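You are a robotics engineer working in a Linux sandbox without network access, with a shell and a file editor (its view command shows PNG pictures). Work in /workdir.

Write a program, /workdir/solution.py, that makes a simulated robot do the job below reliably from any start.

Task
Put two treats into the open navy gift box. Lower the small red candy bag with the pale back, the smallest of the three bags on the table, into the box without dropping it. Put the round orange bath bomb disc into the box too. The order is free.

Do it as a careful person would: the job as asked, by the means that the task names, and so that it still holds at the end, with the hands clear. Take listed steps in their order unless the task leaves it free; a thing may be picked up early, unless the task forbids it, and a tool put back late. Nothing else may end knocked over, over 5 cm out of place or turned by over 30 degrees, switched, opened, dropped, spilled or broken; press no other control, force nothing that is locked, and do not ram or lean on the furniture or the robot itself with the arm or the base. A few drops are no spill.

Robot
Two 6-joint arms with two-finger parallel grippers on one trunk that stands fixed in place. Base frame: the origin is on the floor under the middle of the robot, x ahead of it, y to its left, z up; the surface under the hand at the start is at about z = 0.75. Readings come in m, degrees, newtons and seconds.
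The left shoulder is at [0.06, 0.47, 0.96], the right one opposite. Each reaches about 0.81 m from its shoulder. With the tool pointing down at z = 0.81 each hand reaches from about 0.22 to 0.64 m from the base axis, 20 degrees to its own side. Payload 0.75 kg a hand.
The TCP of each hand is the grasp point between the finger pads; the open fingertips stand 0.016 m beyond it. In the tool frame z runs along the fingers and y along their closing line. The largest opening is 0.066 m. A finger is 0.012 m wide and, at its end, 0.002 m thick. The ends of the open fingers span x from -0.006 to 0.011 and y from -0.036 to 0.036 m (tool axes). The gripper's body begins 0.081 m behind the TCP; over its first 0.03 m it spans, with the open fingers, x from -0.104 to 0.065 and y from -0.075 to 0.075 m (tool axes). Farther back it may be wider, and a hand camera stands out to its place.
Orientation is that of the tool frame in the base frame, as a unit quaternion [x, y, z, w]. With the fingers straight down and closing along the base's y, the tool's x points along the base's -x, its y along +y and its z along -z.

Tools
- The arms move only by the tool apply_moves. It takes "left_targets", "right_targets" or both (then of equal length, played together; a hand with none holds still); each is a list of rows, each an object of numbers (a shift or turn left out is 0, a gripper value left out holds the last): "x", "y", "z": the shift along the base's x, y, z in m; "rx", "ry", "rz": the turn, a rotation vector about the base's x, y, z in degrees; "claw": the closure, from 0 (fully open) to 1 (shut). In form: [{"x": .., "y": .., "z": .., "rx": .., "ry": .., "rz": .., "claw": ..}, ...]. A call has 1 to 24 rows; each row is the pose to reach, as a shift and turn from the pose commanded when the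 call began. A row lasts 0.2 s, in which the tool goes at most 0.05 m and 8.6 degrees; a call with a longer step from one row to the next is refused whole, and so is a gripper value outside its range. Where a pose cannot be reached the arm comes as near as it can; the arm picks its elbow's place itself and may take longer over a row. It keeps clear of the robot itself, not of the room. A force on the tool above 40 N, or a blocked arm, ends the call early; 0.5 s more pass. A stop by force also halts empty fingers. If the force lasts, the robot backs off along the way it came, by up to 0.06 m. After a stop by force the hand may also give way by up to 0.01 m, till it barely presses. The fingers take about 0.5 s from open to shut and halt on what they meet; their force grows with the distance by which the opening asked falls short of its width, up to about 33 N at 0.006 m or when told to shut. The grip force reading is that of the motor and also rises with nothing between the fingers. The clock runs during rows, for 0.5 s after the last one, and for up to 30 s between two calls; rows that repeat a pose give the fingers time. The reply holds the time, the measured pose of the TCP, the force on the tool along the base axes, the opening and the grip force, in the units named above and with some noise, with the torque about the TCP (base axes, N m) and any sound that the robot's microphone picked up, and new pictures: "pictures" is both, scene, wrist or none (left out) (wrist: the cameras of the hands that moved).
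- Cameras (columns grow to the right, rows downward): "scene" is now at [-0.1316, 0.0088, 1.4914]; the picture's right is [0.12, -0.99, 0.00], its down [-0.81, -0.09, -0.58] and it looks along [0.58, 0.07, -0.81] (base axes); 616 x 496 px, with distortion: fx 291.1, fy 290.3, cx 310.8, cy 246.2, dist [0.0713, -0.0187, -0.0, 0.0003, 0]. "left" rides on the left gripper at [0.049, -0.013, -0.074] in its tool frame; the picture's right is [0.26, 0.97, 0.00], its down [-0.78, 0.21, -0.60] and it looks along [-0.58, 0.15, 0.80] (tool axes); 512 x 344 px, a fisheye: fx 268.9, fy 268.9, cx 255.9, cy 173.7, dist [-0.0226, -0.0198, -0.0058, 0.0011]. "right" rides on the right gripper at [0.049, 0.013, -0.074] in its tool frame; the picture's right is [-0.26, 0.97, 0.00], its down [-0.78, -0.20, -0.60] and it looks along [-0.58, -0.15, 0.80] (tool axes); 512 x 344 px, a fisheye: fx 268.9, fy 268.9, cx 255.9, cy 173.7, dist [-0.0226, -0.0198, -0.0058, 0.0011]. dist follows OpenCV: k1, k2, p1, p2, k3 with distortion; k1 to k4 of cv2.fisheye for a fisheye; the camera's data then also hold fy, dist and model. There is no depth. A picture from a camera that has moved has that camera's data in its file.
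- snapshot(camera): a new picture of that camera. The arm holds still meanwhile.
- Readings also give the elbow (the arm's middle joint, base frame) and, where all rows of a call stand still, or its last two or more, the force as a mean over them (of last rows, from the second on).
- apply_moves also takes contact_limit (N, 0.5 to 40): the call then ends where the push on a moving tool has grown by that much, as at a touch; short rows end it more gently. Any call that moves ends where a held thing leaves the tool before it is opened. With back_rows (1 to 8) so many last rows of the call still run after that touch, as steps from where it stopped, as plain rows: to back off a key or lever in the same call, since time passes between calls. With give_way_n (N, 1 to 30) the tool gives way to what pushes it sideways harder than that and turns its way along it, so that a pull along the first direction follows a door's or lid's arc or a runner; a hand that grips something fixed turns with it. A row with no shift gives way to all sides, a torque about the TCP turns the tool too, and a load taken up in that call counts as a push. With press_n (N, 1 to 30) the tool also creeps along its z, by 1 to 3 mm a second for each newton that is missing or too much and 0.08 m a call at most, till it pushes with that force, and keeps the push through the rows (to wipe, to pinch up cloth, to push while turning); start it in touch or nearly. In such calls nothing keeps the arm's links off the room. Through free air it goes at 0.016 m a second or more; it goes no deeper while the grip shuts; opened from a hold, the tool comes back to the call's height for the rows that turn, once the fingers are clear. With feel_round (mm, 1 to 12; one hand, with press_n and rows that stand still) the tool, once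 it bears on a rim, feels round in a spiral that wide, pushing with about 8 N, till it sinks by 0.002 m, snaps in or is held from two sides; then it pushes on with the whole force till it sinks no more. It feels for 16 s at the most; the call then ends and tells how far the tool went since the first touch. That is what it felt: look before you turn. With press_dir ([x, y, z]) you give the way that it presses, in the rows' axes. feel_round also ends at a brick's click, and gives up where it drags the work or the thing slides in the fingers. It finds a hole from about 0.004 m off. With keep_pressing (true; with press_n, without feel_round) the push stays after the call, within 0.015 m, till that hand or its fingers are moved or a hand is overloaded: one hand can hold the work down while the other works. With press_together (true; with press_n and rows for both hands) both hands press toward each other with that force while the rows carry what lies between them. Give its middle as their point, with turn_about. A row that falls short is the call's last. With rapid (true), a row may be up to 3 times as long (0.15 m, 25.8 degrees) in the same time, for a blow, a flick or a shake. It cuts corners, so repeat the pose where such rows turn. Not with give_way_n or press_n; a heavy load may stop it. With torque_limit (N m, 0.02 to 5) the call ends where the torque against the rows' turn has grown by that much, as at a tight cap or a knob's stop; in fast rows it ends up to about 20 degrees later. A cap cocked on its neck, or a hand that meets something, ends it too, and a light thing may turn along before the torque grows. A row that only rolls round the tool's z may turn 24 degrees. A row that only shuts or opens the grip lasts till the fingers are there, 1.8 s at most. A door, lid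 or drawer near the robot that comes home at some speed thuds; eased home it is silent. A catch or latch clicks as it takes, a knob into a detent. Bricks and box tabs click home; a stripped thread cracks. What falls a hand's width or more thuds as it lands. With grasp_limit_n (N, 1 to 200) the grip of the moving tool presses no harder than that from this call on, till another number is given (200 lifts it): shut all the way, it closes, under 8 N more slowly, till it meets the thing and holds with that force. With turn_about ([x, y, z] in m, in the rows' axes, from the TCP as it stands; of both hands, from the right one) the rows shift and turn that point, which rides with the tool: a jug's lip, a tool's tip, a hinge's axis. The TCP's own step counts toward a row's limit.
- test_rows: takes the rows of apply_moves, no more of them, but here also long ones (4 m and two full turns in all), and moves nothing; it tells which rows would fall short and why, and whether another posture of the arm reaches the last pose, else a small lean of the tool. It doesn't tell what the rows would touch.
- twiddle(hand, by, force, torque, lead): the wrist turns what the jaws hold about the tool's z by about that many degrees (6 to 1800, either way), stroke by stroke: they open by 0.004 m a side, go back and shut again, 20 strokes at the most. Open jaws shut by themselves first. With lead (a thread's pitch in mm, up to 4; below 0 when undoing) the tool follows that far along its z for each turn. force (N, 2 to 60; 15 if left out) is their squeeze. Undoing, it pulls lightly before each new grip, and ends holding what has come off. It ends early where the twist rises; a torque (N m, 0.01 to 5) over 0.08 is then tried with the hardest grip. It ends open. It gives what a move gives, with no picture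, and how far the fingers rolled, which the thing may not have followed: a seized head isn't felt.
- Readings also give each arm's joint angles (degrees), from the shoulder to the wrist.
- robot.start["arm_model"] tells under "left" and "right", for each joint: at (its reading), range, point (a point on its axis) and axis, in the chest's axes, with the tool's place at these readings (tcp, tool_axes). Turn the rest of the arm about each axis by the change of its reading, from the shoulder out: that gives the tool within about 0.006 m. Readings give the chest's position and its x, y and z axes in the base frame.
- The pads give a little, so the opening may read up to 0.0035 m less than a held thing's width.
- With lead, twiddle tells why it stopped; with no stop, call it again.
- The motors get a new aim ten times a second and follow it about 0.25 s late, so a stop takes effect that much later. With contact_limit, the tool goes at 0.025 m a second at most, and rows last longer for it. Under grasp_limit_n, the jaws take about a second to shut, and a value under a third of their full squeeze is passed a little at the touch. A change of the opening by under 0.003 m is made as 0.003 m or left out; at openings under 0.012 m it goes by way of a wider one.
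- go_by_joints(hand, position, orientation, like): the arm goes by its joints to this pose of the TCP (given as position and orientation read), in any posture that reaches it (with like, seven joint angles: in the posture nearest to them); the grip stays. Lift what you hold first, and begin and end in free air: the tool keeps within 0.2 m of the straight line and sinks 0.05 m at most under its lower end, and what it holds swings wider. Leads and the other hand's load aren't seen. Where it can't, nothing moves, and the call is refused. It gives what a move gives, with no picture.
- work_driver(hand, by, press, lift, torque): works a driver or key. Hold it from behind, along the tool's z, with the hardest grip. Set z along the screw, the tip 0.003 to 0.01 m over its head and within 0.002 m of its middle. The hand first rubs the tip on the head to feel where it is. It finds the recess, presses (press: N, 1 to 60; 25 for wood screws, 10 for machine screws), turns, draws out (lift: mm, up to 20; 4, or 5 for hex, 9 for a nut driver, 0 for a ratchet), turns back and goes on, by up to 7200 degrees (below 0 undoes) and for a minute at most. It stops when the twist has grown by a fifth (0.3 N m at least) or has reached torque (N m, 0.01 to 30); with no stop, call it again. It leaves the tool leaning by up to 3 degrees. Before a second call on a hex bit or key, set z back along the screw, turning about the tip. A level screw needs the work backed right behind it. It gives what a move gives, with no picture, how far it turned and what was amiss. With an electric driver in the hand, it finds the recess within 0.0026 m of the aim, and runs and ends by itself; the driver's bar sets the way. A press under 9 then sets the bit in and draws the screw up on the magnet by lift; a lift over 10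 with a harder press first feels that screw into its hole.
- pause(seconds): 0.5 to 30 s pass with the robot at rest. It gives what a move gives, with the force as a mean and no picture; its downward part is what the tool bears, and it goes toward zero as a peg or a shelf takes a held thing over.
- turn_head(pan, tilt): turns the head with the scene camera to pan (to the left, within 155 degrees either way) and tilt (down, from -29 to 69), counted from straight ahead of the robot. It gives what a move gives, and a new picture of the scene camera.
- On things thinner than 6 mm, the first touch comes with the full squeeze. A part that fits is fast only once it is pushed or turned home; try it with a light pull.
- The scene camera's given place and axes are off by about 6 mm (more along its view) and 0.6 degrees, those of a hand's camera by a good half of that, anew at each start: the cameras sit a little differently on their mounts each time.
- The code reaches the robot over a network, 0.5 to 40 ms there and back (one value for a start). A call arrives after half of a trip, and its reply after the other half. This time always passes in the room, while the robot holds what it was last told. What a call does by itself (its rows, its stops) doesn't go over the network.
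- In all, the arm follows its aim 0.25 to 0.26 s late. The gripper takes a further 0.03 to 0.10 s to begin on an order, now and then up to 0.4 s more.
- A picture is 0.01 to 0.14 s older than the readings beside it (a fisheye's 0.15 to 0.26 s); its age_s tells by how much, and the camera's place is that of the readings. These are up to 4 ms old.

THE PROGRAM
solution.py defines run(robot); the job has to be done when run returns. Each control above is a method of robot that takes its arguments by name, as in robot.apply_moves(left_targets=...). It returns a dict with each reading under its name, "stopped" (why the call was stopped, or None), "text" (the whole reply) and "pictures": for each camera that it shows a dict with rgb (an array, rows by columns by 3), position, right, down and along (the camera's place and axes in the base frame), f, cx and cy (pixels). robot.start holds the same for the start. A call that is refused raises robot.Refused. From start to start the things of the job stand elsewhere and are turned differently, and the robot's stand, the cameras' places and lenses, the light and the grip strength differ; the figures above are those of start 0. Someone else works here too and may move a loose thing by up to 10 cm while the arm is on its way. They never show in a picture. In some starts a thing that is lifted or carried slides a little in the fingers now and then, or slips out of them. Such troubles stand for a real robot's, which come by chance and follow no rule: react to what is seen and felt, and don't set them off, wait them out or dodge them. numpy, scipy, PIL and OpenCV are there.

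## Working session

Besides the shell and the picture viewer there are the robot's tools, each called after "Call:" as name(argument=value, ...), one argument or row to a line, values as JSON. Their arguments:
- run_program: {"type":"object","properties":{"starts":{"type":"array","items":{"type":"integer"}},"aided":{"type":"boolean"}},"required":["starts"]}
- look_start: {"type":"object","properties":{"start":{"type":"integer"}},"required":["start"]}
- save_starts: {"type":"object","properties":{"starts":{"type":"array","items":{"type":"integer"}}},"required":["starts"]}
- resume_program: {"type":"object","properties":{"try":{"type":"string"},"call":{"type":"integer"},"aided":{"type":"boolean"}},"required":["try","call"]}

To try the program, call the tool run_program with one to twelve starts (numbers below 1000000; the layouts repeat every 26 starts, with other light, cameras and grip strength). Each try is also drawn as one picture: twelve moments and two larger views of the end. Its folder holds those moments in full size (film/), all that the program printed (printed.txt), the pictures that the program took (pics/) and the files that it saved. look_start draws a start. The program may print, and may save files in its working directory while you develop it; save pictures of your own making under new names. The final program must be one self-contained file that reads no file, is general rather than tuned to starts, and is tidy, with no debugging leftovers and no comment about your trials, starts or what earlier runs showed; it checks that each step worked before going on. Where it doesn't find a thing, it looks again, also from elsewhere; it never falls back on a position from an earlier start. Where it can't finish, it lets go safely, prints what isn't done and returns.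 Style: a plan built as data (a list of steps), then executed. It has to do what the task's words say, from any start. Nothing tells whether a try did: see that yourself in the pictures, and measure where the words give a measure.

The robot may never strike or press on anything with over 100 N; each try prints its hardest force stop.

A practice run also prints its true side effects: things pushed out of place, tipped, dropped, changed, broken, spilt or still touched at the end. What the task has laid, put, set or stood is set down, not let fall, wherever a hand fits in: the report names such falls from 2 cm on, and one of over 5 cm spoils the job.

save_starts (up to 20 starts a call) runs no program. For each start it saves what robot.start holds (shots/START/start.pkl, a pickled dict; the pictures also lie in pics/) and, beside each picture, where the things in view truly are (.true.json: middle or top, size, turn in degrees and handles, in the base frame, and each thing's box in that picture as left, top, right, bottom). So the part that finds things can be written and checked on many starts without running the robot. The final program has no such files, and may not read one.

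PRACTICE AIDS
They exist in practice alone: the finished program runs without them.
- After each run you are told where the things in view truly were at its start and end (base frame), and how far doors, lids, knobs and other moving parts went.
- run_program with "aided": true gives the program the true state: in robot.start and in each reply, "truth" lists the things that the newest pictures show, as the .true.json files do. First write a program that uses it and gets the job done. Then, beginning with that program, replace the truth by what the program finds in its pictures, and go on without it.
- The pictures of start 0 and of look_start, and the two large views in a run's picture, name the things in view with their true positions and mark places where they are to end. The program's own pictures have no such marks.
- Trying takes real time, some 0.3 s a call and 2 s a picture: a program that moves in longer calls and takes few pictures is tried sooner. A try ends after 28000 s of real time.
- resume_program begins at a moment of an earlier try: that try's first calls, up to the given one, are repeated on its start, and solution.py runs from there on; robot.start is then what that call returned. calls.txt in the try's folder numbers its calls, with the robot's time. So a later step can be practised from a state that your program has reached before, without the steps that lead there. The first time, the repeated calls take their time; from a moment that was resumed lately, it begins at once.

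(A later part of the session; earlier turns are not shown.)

Call:
run_program(
  starts=[2002,2003,2004,2005,2006,2007,2008,2009,2010,2011,2012,2013],
  aided=false,
)

```text
start 2002: the program ran to its end; ended at 185 s after 107 calls; force stops 0; side effects: none; picture: runs/022_start2002/film.png
truly, at the start (base frame, m): candy bag middle [0.384, 0.299, 0.835], turned 25.0 degrees; navy gift box middle [0.494, 0.051, 0.816], turned 102.0 degrees; bath bomb disc middle [0.368, -0.259, 0.773], turned -93.0 degrees; bath bomb box flap middle [0.577, 0.189, 0.803], turned to 0.0 degrees (shut 0.0, open 150.0); black bath bomb box middle [0.602, 0.065, 0.804], turned 101.0 degrees; pouch of crispy chocolates middle [0.55, 0.465, 0.845], turned 78.0 degrees
truly, at the end (base frame, m): candy bag middle [0.474, 0.044, 0.839], turned 105.0 degrees; navy gift box middle [0.49, 0.053, 0.816], turned 103.0 degrees; boo stamp middle [0.335, -0.56, 0.786], turned 100.0 degrees; treat tub middle [0.375, 0.605, 0.785], turned 90.0 degrees; ink pad lid middle [0.312, -0.46, 0.753], turned to 180.0 degrees (shut 0.0, open 180.0); ink pad middle [0.384, -0.46, 0.757], turned 90.0 degrees; pumpkin lamp middle [0.375, -0.7, 0.824], turned 90.0 degrees; pouch of crispy chocolates middle [0.544, 0.466, 0.843]; candy jar lid middle [0.55, 0.65, 0.862], turned 90.0 degrees; wooden gift tag middle [0.445, -0.565, 0.752], turned 84.0 degrees; candy corn plush toy middle [0.665, -0.56, 0.862], turned 87.0 degrees; candy jar middle [0.55, 0.65, 0.807], turned 90.0 degrees
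truly, parts that move: bath bomb box flap turns from 0 (shut) to 150 (open) degrees: 0 at the start, 0 to 0 on the way, 0 at the end; ink pad lid turns from 0 (shut) to 180 (open) degrees: 180 at the start, 180 to 180 on the way, 180 at the end
The bath bomb disc is in the box.
The candy bag is in the box.

start 2003: the program ran to its end; ended at 130 s after 85 calls; force stops 0; side effects: none; picture: runs/022_start2003/film.png
truly, at the start (base frame, m): candy bag middle [0.405, 0.277, 0.835], turned -15.0 degrees; navy gift box middle [0.389, -0.016, 0.816], turned 102.0 degrees; bath bomb disc middle [0.329, -0.201, 0.773], turned -133.0 degrees; bath bomb box flap middle [0.472, 0.122, 0.803], turned to 0.0 degrees (shut 0.0, open 150.0); black bath bomb box middle [0.497, -0.002, 0.804], turned 101.0 degrees
truly, at the end (base frame, m): candy bag middle [0.42, -0.008, 0.839], turned -79.0 degrees; navy gift box middle [0.389, -0.016, 0.816], turned 102.0 degrees; boo stamp middle [0.335, -0.56, 0.786], turned 100.0 degrees; treat tub middle [0.375, 0.605, 0.785], turned 90.0 degrees; ink pad lid middle [0.312, -0.46, 0.753], turned to 180.0 degrees (shut 0.0, open 180.0); ink pad middle [0.384, -0.46, 0.757], turned 90.0 degrees; pumpkin lamp middle [0.375, -0.7, 0.824], turned 90.0 degrees; pouch of crispy chocolates middle [0.55, 0.465, 0.845], turned 78.0 degrees; candy jar lid middle [0.55, 0.65, 0.862], turned 90.0 degrees; wooden gift tag middle [0.445, -0.565, 0.752], turned 84.0 degrees; candy corn plush toy middle [0.695, -0.54, 0.843]; candy jar middle [0.55, 0.65, 0.807], turned 90.0 degrees
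truly, parts that move: bath bomb box flap turns from 0 (shut) to 150 (open) degrees: 0 at the start, 0 to 0 on the way, 0 at the end; ink pad lid turns from 0 (shut) to 180 (open) degrees: 180 at the start, 180 to 180 on the way, 180 at the end
The bath bomb disc is in the box.
The candy bag is in the box.

start 2004: the program ran to its end; ended at 140 s after 85 calls; force stops 0; side effects: none; picture: runs/022_start2004/film.png
truly, at the start (base frame, m): candy bag middle [0.355, 0.274, 0.835], turned -98.0 degrees; navy gift box middle [0.438, 0.034, 0.816], turned 102.0 degrees; bath bomb disc middle [0.34, -0.264, 0.773], turned 95.0 degrees; bath bomb box flap middle [0.52, 0.172, 0.803], turned to 0.0 degrees (shut 0.0, open 150.0); black bath bomb box middle [0.545, 0.048, 0.804], turned 101.0 degrees
truly, at the end (base frame, m): candy bag middle [0.396, 0.029, 0.839], turned -76.0 degrees; navy gift box middle [0.438, 0.034, 0.816], turned 102.0 degrees; boo stamp middle [0.385, -0.51, 0.786], turned 100.0 degrees; pumpkin lamp middle [0.425, -0.65, 0.824], turned 90.0 degrees; ink pad lid middle [0.362, -0.41, 0.753], turned to 180.0 degrees (shut 0.0, open 180.0); treat tub middle [0.425, 0.655, 0.785], turned 90.0 degrees; ink pad middle [0.434, -0.41, 0.757], turned 90.0 degrees; wooden gift tag middle [0.495, -0.515, 0.752], turned 84.0 degrees; pouch of crispy chocolates middle [0.6, 0.515, 0.845], turned 78.0 degrees; candy jar lid middle [0.6, 0.7, 0.862], turned 90.0 degrees
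truly, parts that move: bath bomb box flap turns from 0 (shut) to 150 (open) degrees: 0 at the start, 0 to 0 on the way, 0 at the end; ink pad lid turns from 0 (shut) to 180 (open) degrees: 180 at the start, 180 to 180 on the way, 180 at the end
The bath bomb disc is in the box.
The candy bag is in the box.

start 2005: the program ran to its end; ended at 132 s after 87 calls; force stops 0; side effects: none; picture: runs/022_start2005/film.png
truly, at the start (base frame, m): candy bag middle [0.315, 0.177, 0.835], turned -130.0 degrees; navy gift box middle [0.464, 0.026, 0.816], turned 102.0 degrees; bath bomb disc middle [0.484, -0.218, 0.773], turned -98.0 degrees; bath bomb box flap middle [0.577, 0.147, 0.803], turned to 0.0 degrees (shut 0.0, open 150.0); black bath bomb box middle [0.602, 0.023, 0.804], turned 101.0 degrees
truly, at the end (base frame, m): candy bag middle [0.491, 0.04, 0.839], turned -75.0 degrees; navy gift box middle [0.46, 0.024, 0.816], turned 103.0 degrees; treat tub middle [0.375, 0.555, 0.785], turned 90.0 degrees; boo stamp middle [0.335, -0.61, 0.786], turned 100.0 degrees; ink pad lid middle [0.312, -0.51, 0.753], turned to 180.0 degrees (shut 0.0, open 180.0); ink pad middle [0.384, -0.51, 0.757], turned 90.0 degrees; candy jar lid middle [0.55, 0.6, 0.862], turned 90.0 degrees; pumpkin lamp middle [0.375, -0.75, 0.824], turned 90.0 degrees; pouch of crispy chocolates middle [0.55, 0.415, 0.845], turned 78.0 degrees; wooden gift tag middle [0.445, -0.615, 0.752], turned 84.0 degrees; candy jar middle [0.55, 0.6, 0.807], turned 90.0 degrees; candy corn plush toy middle [0.695, -0.589, 0.843]; kitchen scale middle [0.415, 0.725, 0.759], turned 90.0 degrees
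truly, parts that move: bath bomb box flap turns from 0 (shut) to 150 (open) degrees: 0 at the start, 0 to 0 on the way, 0 at the end; ink pad lid turns from 0 (shut) to 180 (open) degrees: 180 at the start, 180 to 180 on the way, 180 at the end
The bath bomb disc is in the box.
The candy bag is in the box.

start 2006: the program ran to its end; ended at 185 s after 108 calls; force stops 0; side effects: none; picture: runs/022_start2006/film.png
truly, at the start (base frame, m): candy bag middle [0.332, 0.296, 0.835], turned 49.0 degrees; navy gift box middle [0.464, 0.084, 0.816], turned 102.0 degrees; bath bomb disc middle [0.448, -0.139, 0.773], turned -157.0 degrees; bath bomb box flap middle [0.577, 0.206, 0.803], turned to 0.0 degrees (shut 0.0, open 150.0); black bath bomb box middle [0.602, 0.082, 0.804], turned 101.0 degrees
truly, at the end (base frame, m): candy bag middle [0.433, 0.074, 0.839], turned 103.0 degrees; navy gift box middle [0.46, 0.084, 0.816], turned 103.0 degrees; boo stamp middle [0.335, -0.56, 0.786], turned 100.0 degrees; treat tub middle [0.375, 0.605, 0.785], turned 90.0 degrees; ink pad lid middle [0.312, -0.46, 0.753], turned to 180.0 degrees (shut 0.0, open 180.0); pumpkin lamp middle [0.375, -0.7, 0.824], turned 90.0 degrees; ink pad middle [0.384, -0.46, 0.757], turned 90.0 degrees; pouch of crispy chocolates middle [0.55, 0.465, 0.845], turned 78.0 degrees; candy jar lid middle [0.55, 0.65, 0.862], turned 90.0 degrees; wooden gift tag middle [0.445, -0.565, 0.752], turned 84.0 degrees; candy corn plush toy middle [0.695, -0.54, 0.843]; candy jar middle [0.55, 0.65, 0.807], turned 90.0 degrees
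truly, parts that move: bath bomb box flap turns from 0 (shut) to 150 (open) degrees: 0 at the start, 0 to 0 on the way, 0 at the end; ink pad lid turns from 0 (shut) to 180 (open) degrees: 180 at the start, 180 to 180 on the way, 180 at the end
The bath bomb disc is in the box.
The candy bag is in the box.

start 2007: the program ran to its end; ended at 201 s after 118 calls; force stops 0; side effects: none; picture: runs/022_start2007/film.png
truly, at the start (base frame, m): candy bag middle [0.513, 0.367, 0.835], turned 21.0 degrees; navy gift box middle [0.494, 0.085, 0.816], turned 102.0 degrees; bath bomb disc middle [0.495, -0.178, 0.773], turned -89.0 degrees
truly, at the end (base frame, m): candy bag middle [0.462, 0.082, 0.839], turned -73.0 degrees; navy gift box middle [0.488, 0.084, 0.816], turned 102.0 degrees; boo stamp middle [0.335, -0.51, 0.786], turned 100.0 degrees; pumpkin lamp middle [0.375, -0.65, 0.824], turned 90.0 degrees; ink pad lid middle [0.312, -0.41, 0.753], turned to 180.0 degrees (shut 0.0, open 180.0); treat tub middle [0.375, 0.655, 0.785], turned 90.0 degrees; ink pad middle [0.384, -0.41, 0.757], turned 90.0 degrees; pouch of crispy chocolates middle [0.55, 0.515, 0.845], turned 78.0 degrees; wooden gift tag middle [0.445, -0.515, 0.752], turned 84.0 degrees; candy jar lid middle [0.55, 0.7, 0.862], turned 90.0 degrees; candy corn plush toy middle [0.695, -0.49, 0.843]
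truly, parts that move: ink pad lid turns from 0 (shut) to 180 (open) degrees: 180 at the start, 180 to 180 on the way, 180 at the end; bath bomb box flap turns from 0 (shut) to 150 (open) degrees: 0 at the start, 0 to 0 on the way, 0 at the end
The bath bomb disc is in the box.
The candy bag is in the box.

start 2008: the program ran to its end; ended at 129 s after 82 calls; force stops 0; side effects: none; picture: runs/022_start2008/film.png
truly, at the start (base frame, m): candy bag middle [0.356, 0.423, 0.835], turned -112.0 degrees; navy gift box middle [0.464, 0.192, 0.816], turned 102.0 degrees; bath bomb disc middle [0.524, -0.055, 0.773], turned 14.0 degrees; boo stamp middle [0.335, -0.51, 0.786], turned 100.0 degrees; candy corn plush toy middle [0.695, -0.49, 0.843]; ink pad middle [0.384, -0.41, 0.757], turned 90.0 degrees; pumpkin lamp middle [0.375, -0.65, 0.824], turned 90.0 degrees; wooden gift tag middle [0.445, -0.515, 0.752], turned 84.0 degrees; ink pad lid middle [0.312, -0.41, 0.753], turned to 180.0 degrees (shut 0.0, open 180.0); boo basket middle [0.635, -0.46, 0.846], turned 93.0 degrees
truly, at the end (base frame, m): candy bag middle [0.431, 0.189, 0.839], turned -79.0 degrees; navy gift box middle [0.464, 0.193, 0.816], turned 102.0 degrees; boo stamp middle [0.335, -0.51, 0.786], turned 100.0 degrees; pumpkin lamp middle [0.375, -0.65, 0.824], turned 90.0 degrees; ink pad lid middle [0.312, -0.41, 0.753], turned to 180.0 degrees (shut 0.0, open 180.0); treat tub middle [0.375, 0.655, 0.785], turned 90.0 degrees; ink pad middle [0.384, -0.41, 0.757], turned 90.0 degrees; pouch of crispy chocolates middle [0.55, 0.515, 0.845], turned 78.0 degrees; wooden gift tag middle [0.445, -0.515, 0.752], turned 84.0 degrees; candy jar lid middle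 [0.55, 0.7, 0.862], turned 90.0 degrees; candy corn plush toy middle [0.695, -0.49, 0.843]
truly, parts that move: ink pad lid turns from 0 (shut) to 180 (open) degrees: 180 at the start, 180 to 180 on the way, 180 at the end; bath bomb box flap turns from 0 (shut) to 150 (open) degrees: 0 at the start, 0 to 0 on the way, 0 at the end
The bath bomb disc is in the box.
The candy bag is in the box.

start 2009: the program ran to its end; ended at 134 s after 89 calls; force stops 0; side effects: none; picture: runs/022_start2009/film.png
truly, at the start (base frame, m): candy bag middle [0.495, 0.263, 0.835], turned -136.0 degrees; navy gift box middle [0.494, -0.061, 0.816], turned 102.0 degrees; bath bomb disc middle [0.381, -0.207, 0.773], turned -108.0 degrees; bath bomb box flap middle [0.577, 0.077, 0.803], turned to 0.0 degrees (shut 0.0, open 150.0); black bath bomb box middle [0.602, -0.047, 0.804], turned 101.0 degrees; ink pad lid middle [0.312, -0.46, 0.753], turned to 180.0 degrees (shut 0.0, open 180.0); ink pad middle [0.384, -0.46, 0.757], turned 90.0 degrees
truly, at the end (base frame, m): candy bag middle [0.532, -0.058, 0.839], turned 102.0 degrees; navy gift box middle [0.493, -0.063, 0.816], turned 101.0 degrees; boo stamp middle [0.335, -0.56, 0.786], turned 100.0 degrees; treat tub middle [0.375, 0.605, 0.785], turned 90.0 degrees; ink pad lid middle [0.312, -0.46, 0.753], turned to 180.0 degrees (shut 0.0, open 180.0); ink pad middle [0.384, -0.46, 0.757], turned 90.0 degrees; pumpkin lamp middle [0.375, -0.7, 0.824], turned 90.0 degrees; pouch of crispy chocolates middle [0.55, 0.465, 0.845], turned 78.0 degrees; candy jar lid middle [0.55, 0.65, 0.862], turned 90.0 degrees; wooden gift tag middle [0.445, -0.565, 0.752], turned 84.0 degrees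; candy corn plush toy middle [0.695, -0.54, 0.843]; candy jar middle [0.55, 0.65, 0.807], turned 90.0 degrees
truly, parts that move: bath bomb box flap turns from 0 (shut) to 150 (open) degrees: 0 at the start, 0 to 0 on the way, 0 at the end; ink pad lid turns from 0 (shut) to 180 (open) degrees: 180 at the start, 180 to 180 on the way, 180 at the end
The bath bomb disc is in the box.
The candy bag is in the box.

start 2010: the program ran to its end; ended at 131 s after 87 calls; force stops 0; side effects: none; picture: runs/022_start2010/film.png
truly, at the start (base frame, m): candy bag middle [0.344, 0.231, 0.835], turned 98.0 degrees; navy gift box middle [0.423, -0.016, 0.816], turned 102.0 degrees; bath bomb disc middle [0.343, -0.213, 0.773], turned -79.0 degrees; bath bomb box flap middle [0.506, 0.122, 0.803], turned to 0.0 degrees (shut 0.0, open 150.0); black bath bomb box middle [0.531, -0.002, 0.804], turned 101.0 degrees; ink pad lid middle [0.312, -0.46, 0.753], turned to 180.0 degrees (shut 0.0, open 180.0); ink pad middle [0.384, -0.46, 0.757], turned 90.0 degrees
truly, at the end (base frame, m): candy bag middle [0.399, -0.028, 0.839], turned 98.0 degrees; navy gift box middle [0.423, -0.016, 0.816], turned 102.0 degrees; boo stamp middle [0.335, -0.56, 0.786], turned 100.0 degrees; treat tub middle [0.375, 0.605, 0.785], turned 90.0 degrees; ink pad lid middle [0.312, -0.46, 0.753], turned to 180.0 degrees (shut 0.0, open 180.0); ink pad middle [0.384, -0.46, 0.757], turned 90.0 degrees; pumpkin lamp middle [0.375, -0.7, 0.824], turned 90.0 degrees; pouch of crispy chocolates middle [0.55, 0.465, 0.845], turned 78.0 degrees; candy jar lid middle [0.55, 0.65, 0.862], turned 90.0 degrees; wooden gift tag middle [0.445, -0.565, 0.752], turned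 84.0 degrees; candy corn plush toy middle [0.695, -0.54, 0.843]; candy jar middle [0.55, 0.65, 0.807], turned 90.0 degrees
truly, parts that move: bath bomb box flap turns from 0 (shut) to 150 (open) degrees: 0 at the start, 0 to 0 on the way, 0 at the end; ink pad lid turns from 0 (shut) to 180 (open) degrees: 180 at the start, 180 to 180 on the way, 180 at the end
The bath bomb disc is in the box.
The candy bag is in the box.

start 2011: the program ran to its end; ended at 134 s after 87 calls; force stops 0; side effects: none; picture: runs/022_start2011/film.png
truly, at the start (base frame, m): candy bag middle [0.359, 0.191, 0.835], turned 111.0 degrees; navy gift box middle [0.522, -0.066, 0.816], turned 102.0 degrees; bath bomb disc middle [0.302, -0.251, 0.773], turned 143.0 degrees; black bath bomb box middle [0.63, -0.052, 0.804], turned 101.0 degrees; bath bomb box flap middle [0.605, 0.072, 0.803], turned to 0.0 degrees (shut 0.0, open 150.0)
truly, at the end (base frame, m): candy bag middle [0.509, -0.082, 0.839], turned 101.0 degrees; navy gift box middle [0.522, -0.069, 0.816], turned 101.0 degrees; treat tub middle [0.375, 0.555, 0.785], turned 90.0 degrees; boo stamp middle [0.335, -0.61, 0.786], turned 100.0 degrees; ink pad lid middle [0.312, -0.51, 0.753], turned to 180.0 degrees (shut 0.0, open 180.0); ink pad middle [0.384, -0.51, 0.757], turned 90.0 degrees; candy jar lid middle [0.55, 0.6, 0.862], turned 90.0 degrees; pouch of crispy chocolates middle [0.55, 0.415, 0.845], turned 78.0 degrees; pumpkin lamp middle [0.375, -0.75, 0.824], turned 90.0 degrees; wooden gift tag middle [0.445, -0.615, 0.752], turned 84.0 degrees; candy jar middle [0.55, 0.6, 0.807], turned 90.0 degrees; kitchen scale middle [0.415, 0.725, 0.759], turned 90.0 degrees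; candy corn plush toy middle [0.695, -0.589, 0.843]
truly, parts that move: bath bomb box flap turns from 0 (shut) to 150 (open) degrees: 0 at the start, 0 to 0 on the way, 0 at the end; ink pad lid turns from 0 (shut) to 180 (open) degrees: 180 at the start, 180 to 180 on the way, 180 at the end
The bath bomb disc is in the box.
The candy bag is in the box.

start 2012: the program ran to its end; ended at 197 s after 112 calls; force stops 0; side effects: bath bomb disc was let fall 3 cm into its place; picture: runs/022_start2012/film.png
truly, at the start (base frame, m): candy bag middle [0.421, 0.318, 0.835], turned 145.0 degrees; navy gift box middle [0.606, 0.034, 0.816], turned 102.0 degrees; bath bomb disc middle [0.43, -0.218, 0.773], turned -132.0 degrees; bath bomb box flap middle [0.689, 0.173, 0.803], turned to 0.0 degrees (shut 0.0, open 150.0); pouch of crispy chocolates middle [0.6, 0.515, 0.845], turned 78.0 degrees
truly, at the end (base frame, m): candy bag middle [0.651, 0.037, 0.839], turned 97.0 degrees; navy gift box middle [0.599, 0.031, 0.816], turned 98.0 degrees; boo stamp middle [0.385, -0.51, 0.786], turned 100.0 degrees; pumpkin lamp middle [0.425, -0.65, 0.824], turned 90.0 degrees; ink pad lid middle [0.362, -0.41, 0.753], turned to 180.0 degrees (shut 0.0, open 180.0); treat tub middle [0.425, 0.655, 0.785], turned 90.0 degrees; ink pad middle [0.434, -0.41, 0.757], turned 90.0 degrees; pouch of crispy chocolates middle [0.6, 0.515, 0.845], turned 78.0 degrees; wooden gift tag middle [0.495, -0.515, 0.752], turned 84.0 degrees; candy jar lid middle [0.6, 0.7, 0.862], turned 90.0 degrees
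truly, parts that move: bath bomb box flap turns from 0 (shut) to 150 (open) degrees: 0 at the start, 0 to 0 on the way, 0 at the end; ink pad lid turns from 0 (shut) to 180 (open) degrees: 180 at the start, 180 to 180 on the way, 180 at the end; pumpkin lamp button slides from 0 (shut) to 2 (open) mm: -0 at the start, -0 to -0 on the way, -0 at the end
The bath bomb disc is in the box.
The candy bag is in the box.

start 2013: the program ran to its end; ended at 179 s after 108 calls; force stops 0; side effects: none; picture: runs/022_start2013/film.png
truly, at the start (base frame, m): candy bag middle [0.467, 0.234, 0.835], turned -2.0 degrees; navy gift box middle [0.464, 0.1, 0.816], turned 102.0 degrees; bath bomb disc middle [0.532, -0.126, 0.773], turned -153.0 degrees; bath bomb box flap middle [0.577, 0.221, 0.803], turned to 0.0 degrees (shut 0.0, open 150.0); black bath bomb box middle [0.602, 0.097, 0.804], turned 101.0 degrees
truly, at the end (base frame, m): candy bag middle [0.493, 0.111, 0.839], turned 103.0 degrees; navy gift box middle [0.463, 0.1, 0.816], turned 102.0 degrees; bath bomb disc middle [0.444, 0.088, 0.777], turned -80.0 degrees; boo stamp middle [0.335, -0.56, 0.786], turned 100.0 degrees; treat tub middle [0.375, 0.605, 0.785], turned 90.0 degrees; ink pad lid middle [0.312, -0.46, 0.753], turned to 180.0 degrees (shut 0.0, open 180.0); ink pad middle [0.384, -0.46, 0.757], turned 90.0 degrees; pumpkin lamp middle [0.375, -0.7, 0.824], turned 90.0 degrees; pouch of crispy chocolates middle [0.55, 0.465, 0.845], turned 78.0 degrees; candy jar lid middle [0.55, 0.65, 0.862], turned 90.0 degrees; wooden gift tag middle [0.445, -0.565, 0.752], turned 84.0 degrees; candy corn plush toy middle [0.695, -0.54, 0.843]; candy jar middle [0.55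, 0.65, 0.807], turned 90.0 degrees
truly, parts that move: bath bomb box flap turns from 0 (shut) to 150 (open) degrees: 0 at the start, 0 to 0 on the way, 0 at the end; ink pad lid turns from 0 (shut) to 180 (open) degrees: 180 at the start, 180 to 180 on the way, 180 at the end
The bath bomb disc is in the box.
The candy bag is in the box.
```

```bash
cd /workdir && cmp solution.py dev/solution_clean_v19.py && ls runs/022_start2002 runs/022_start2002/film runs/022_start2002/pics && tail -30 runs/022_start2002/calls.txt | cut -c1-200
```

```text
runs/022_start2002:
calls.txt
film
film.png
pics
printed.txt
solution.py

runs/022_start2002/film:
00_0s.png
01_12s.png
02_40s.png
03_55s.png
04_83s.png
05_95s.png
06_106s.png
07_119s.png
08_141s.png
09_158s.png
10_178s.png
11_185s.png

runs/022_start2002/pics:
000_left.json
000_left.png
000_right.json
000_right.png
000_scene.json
000_scene.png
007_scene.json
007_scene.png
011_right.json
011_right.png
013_right.json
013_right.png
024_right.json
024_right.png
035_scene.json
035_scene.png
039_left.json
039_left.png
041_left.json
041_left.png
050_left.json
050_left.png
054_scene.json
054_scene.png
055_left.json
055_left.png
057_scene.json
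057_scene.png
058_left.json
058_left.png
079_left.json
079_left.png
083_scene.json
083_scene.png
085_left.json
085_left.png
088_left.json
088_left.png
090_left.json
090_left.png
100_scene.json
100_scene.png
102_scene.json
102_scene.png
125_scene.json
125_scene.png
78 145.8 s apply_moves
79 146.6 s apply_moves
80 148.7 s apply_moves
81 150.0 s apply_moves
82 155.4 s apply_moves
83 157.7 s apply_moves
84 157.7 s snapshot
85 160.2 s apply_moves
86 160.2 s snapshot
87 161.6 s apply_moves
88 162.5 s apply_moves
89 163.7 s apply_moves
90 164.8 s apply_moves
91 165.8 s apply_moves
92 166.7 s apply_moves
93 167.4 s apply_moves
94 168.2 s apply_moves
95 168.9 s apply_moves
96 169.8 s apply_moves
97 171.0 s apply_moves
98 171.9 s apply_moves
99 172.8 s apply_moves
100 174.0 s apply_moves
101 175.1 s apply_moves
102 176.0 s apply_moves
103 176.9 s apply_moves
104 177.8 s apply_moves
105 182.2 s apply_moves
106 183.9 s apply_moves
107 184.9 s turn_head
```

View /workdir/runs/022_start2012/film.png

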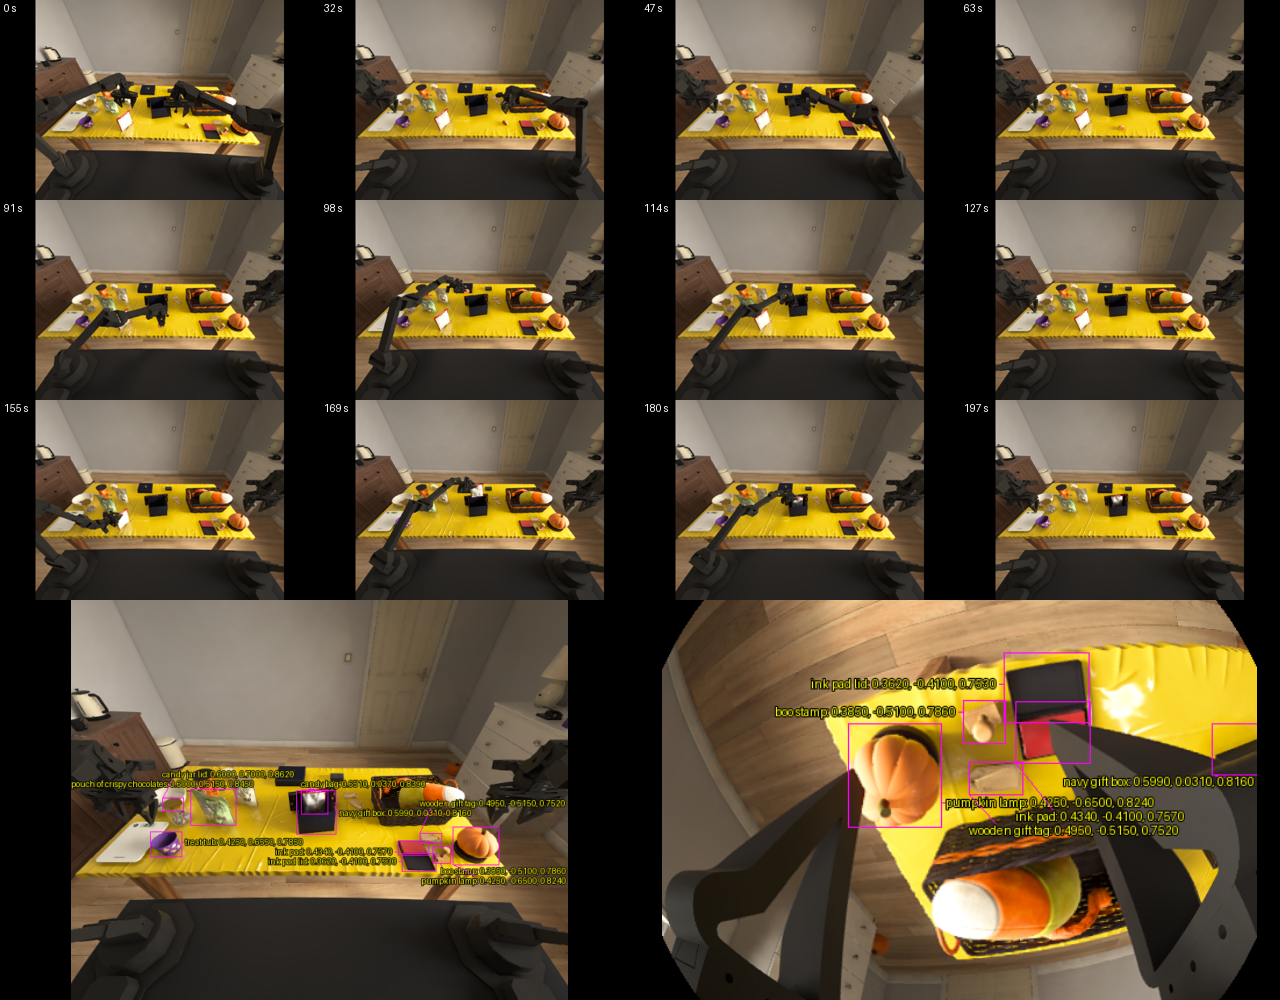

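```bash
cd /workdir && cat > dev/sheet.py <<'E'
import sys,glob,os,cv2,numpy as np,json
run=sys.argv[1]; cells=[]
for d in sorted(glob.glob(f'runs/{run}_start*')):
    pics=sorted(glob.glob(d+'/pics/*.png')); names=[os.path.basename(p)[:-4].split('_') for p in pics]
    num=[int(n[0]) for n in names]; cam=[n[1] for n in names]
    # the check picture: a hand picture >12 steps after another hand picture, and followed by a scene picture
    c=[i for i in range(3,len(pics)-1) if cam[i]!='scene' and cam[i-1]==cam[i] and cam[i-2]=='scene' and num[i]-num[i-1]>10]
    a=cv2.imread(pics[c[-1]]) if c else np.zeros((344,512,3),'u1')
    a=(255*(a/255.)**0.7).astype('u1')
    a=cv2.resize(a,(357,240))
    b=cv2.imread([p for p,k in zip(pics,cam) if k=='scene'][-1])[190:350,220:400]
    b=cv2.resize(b,(270,240))
    im=np.hstack([a,b]); cv2.putText(im,d.split('start')[-1],(4,20),0,.7,(0,255,0),2); cells.append(im)
while len(cells)%2: cells.append(0*cells[0])
cv2.imwrite(f'dev/sheet_{run}.png',np.vstack([np.hstack(cells[i:i+2]) for i in range(0,len(cells),2)]))
E
python3 dev/sheet.py 022
```

```text
(no output)
```

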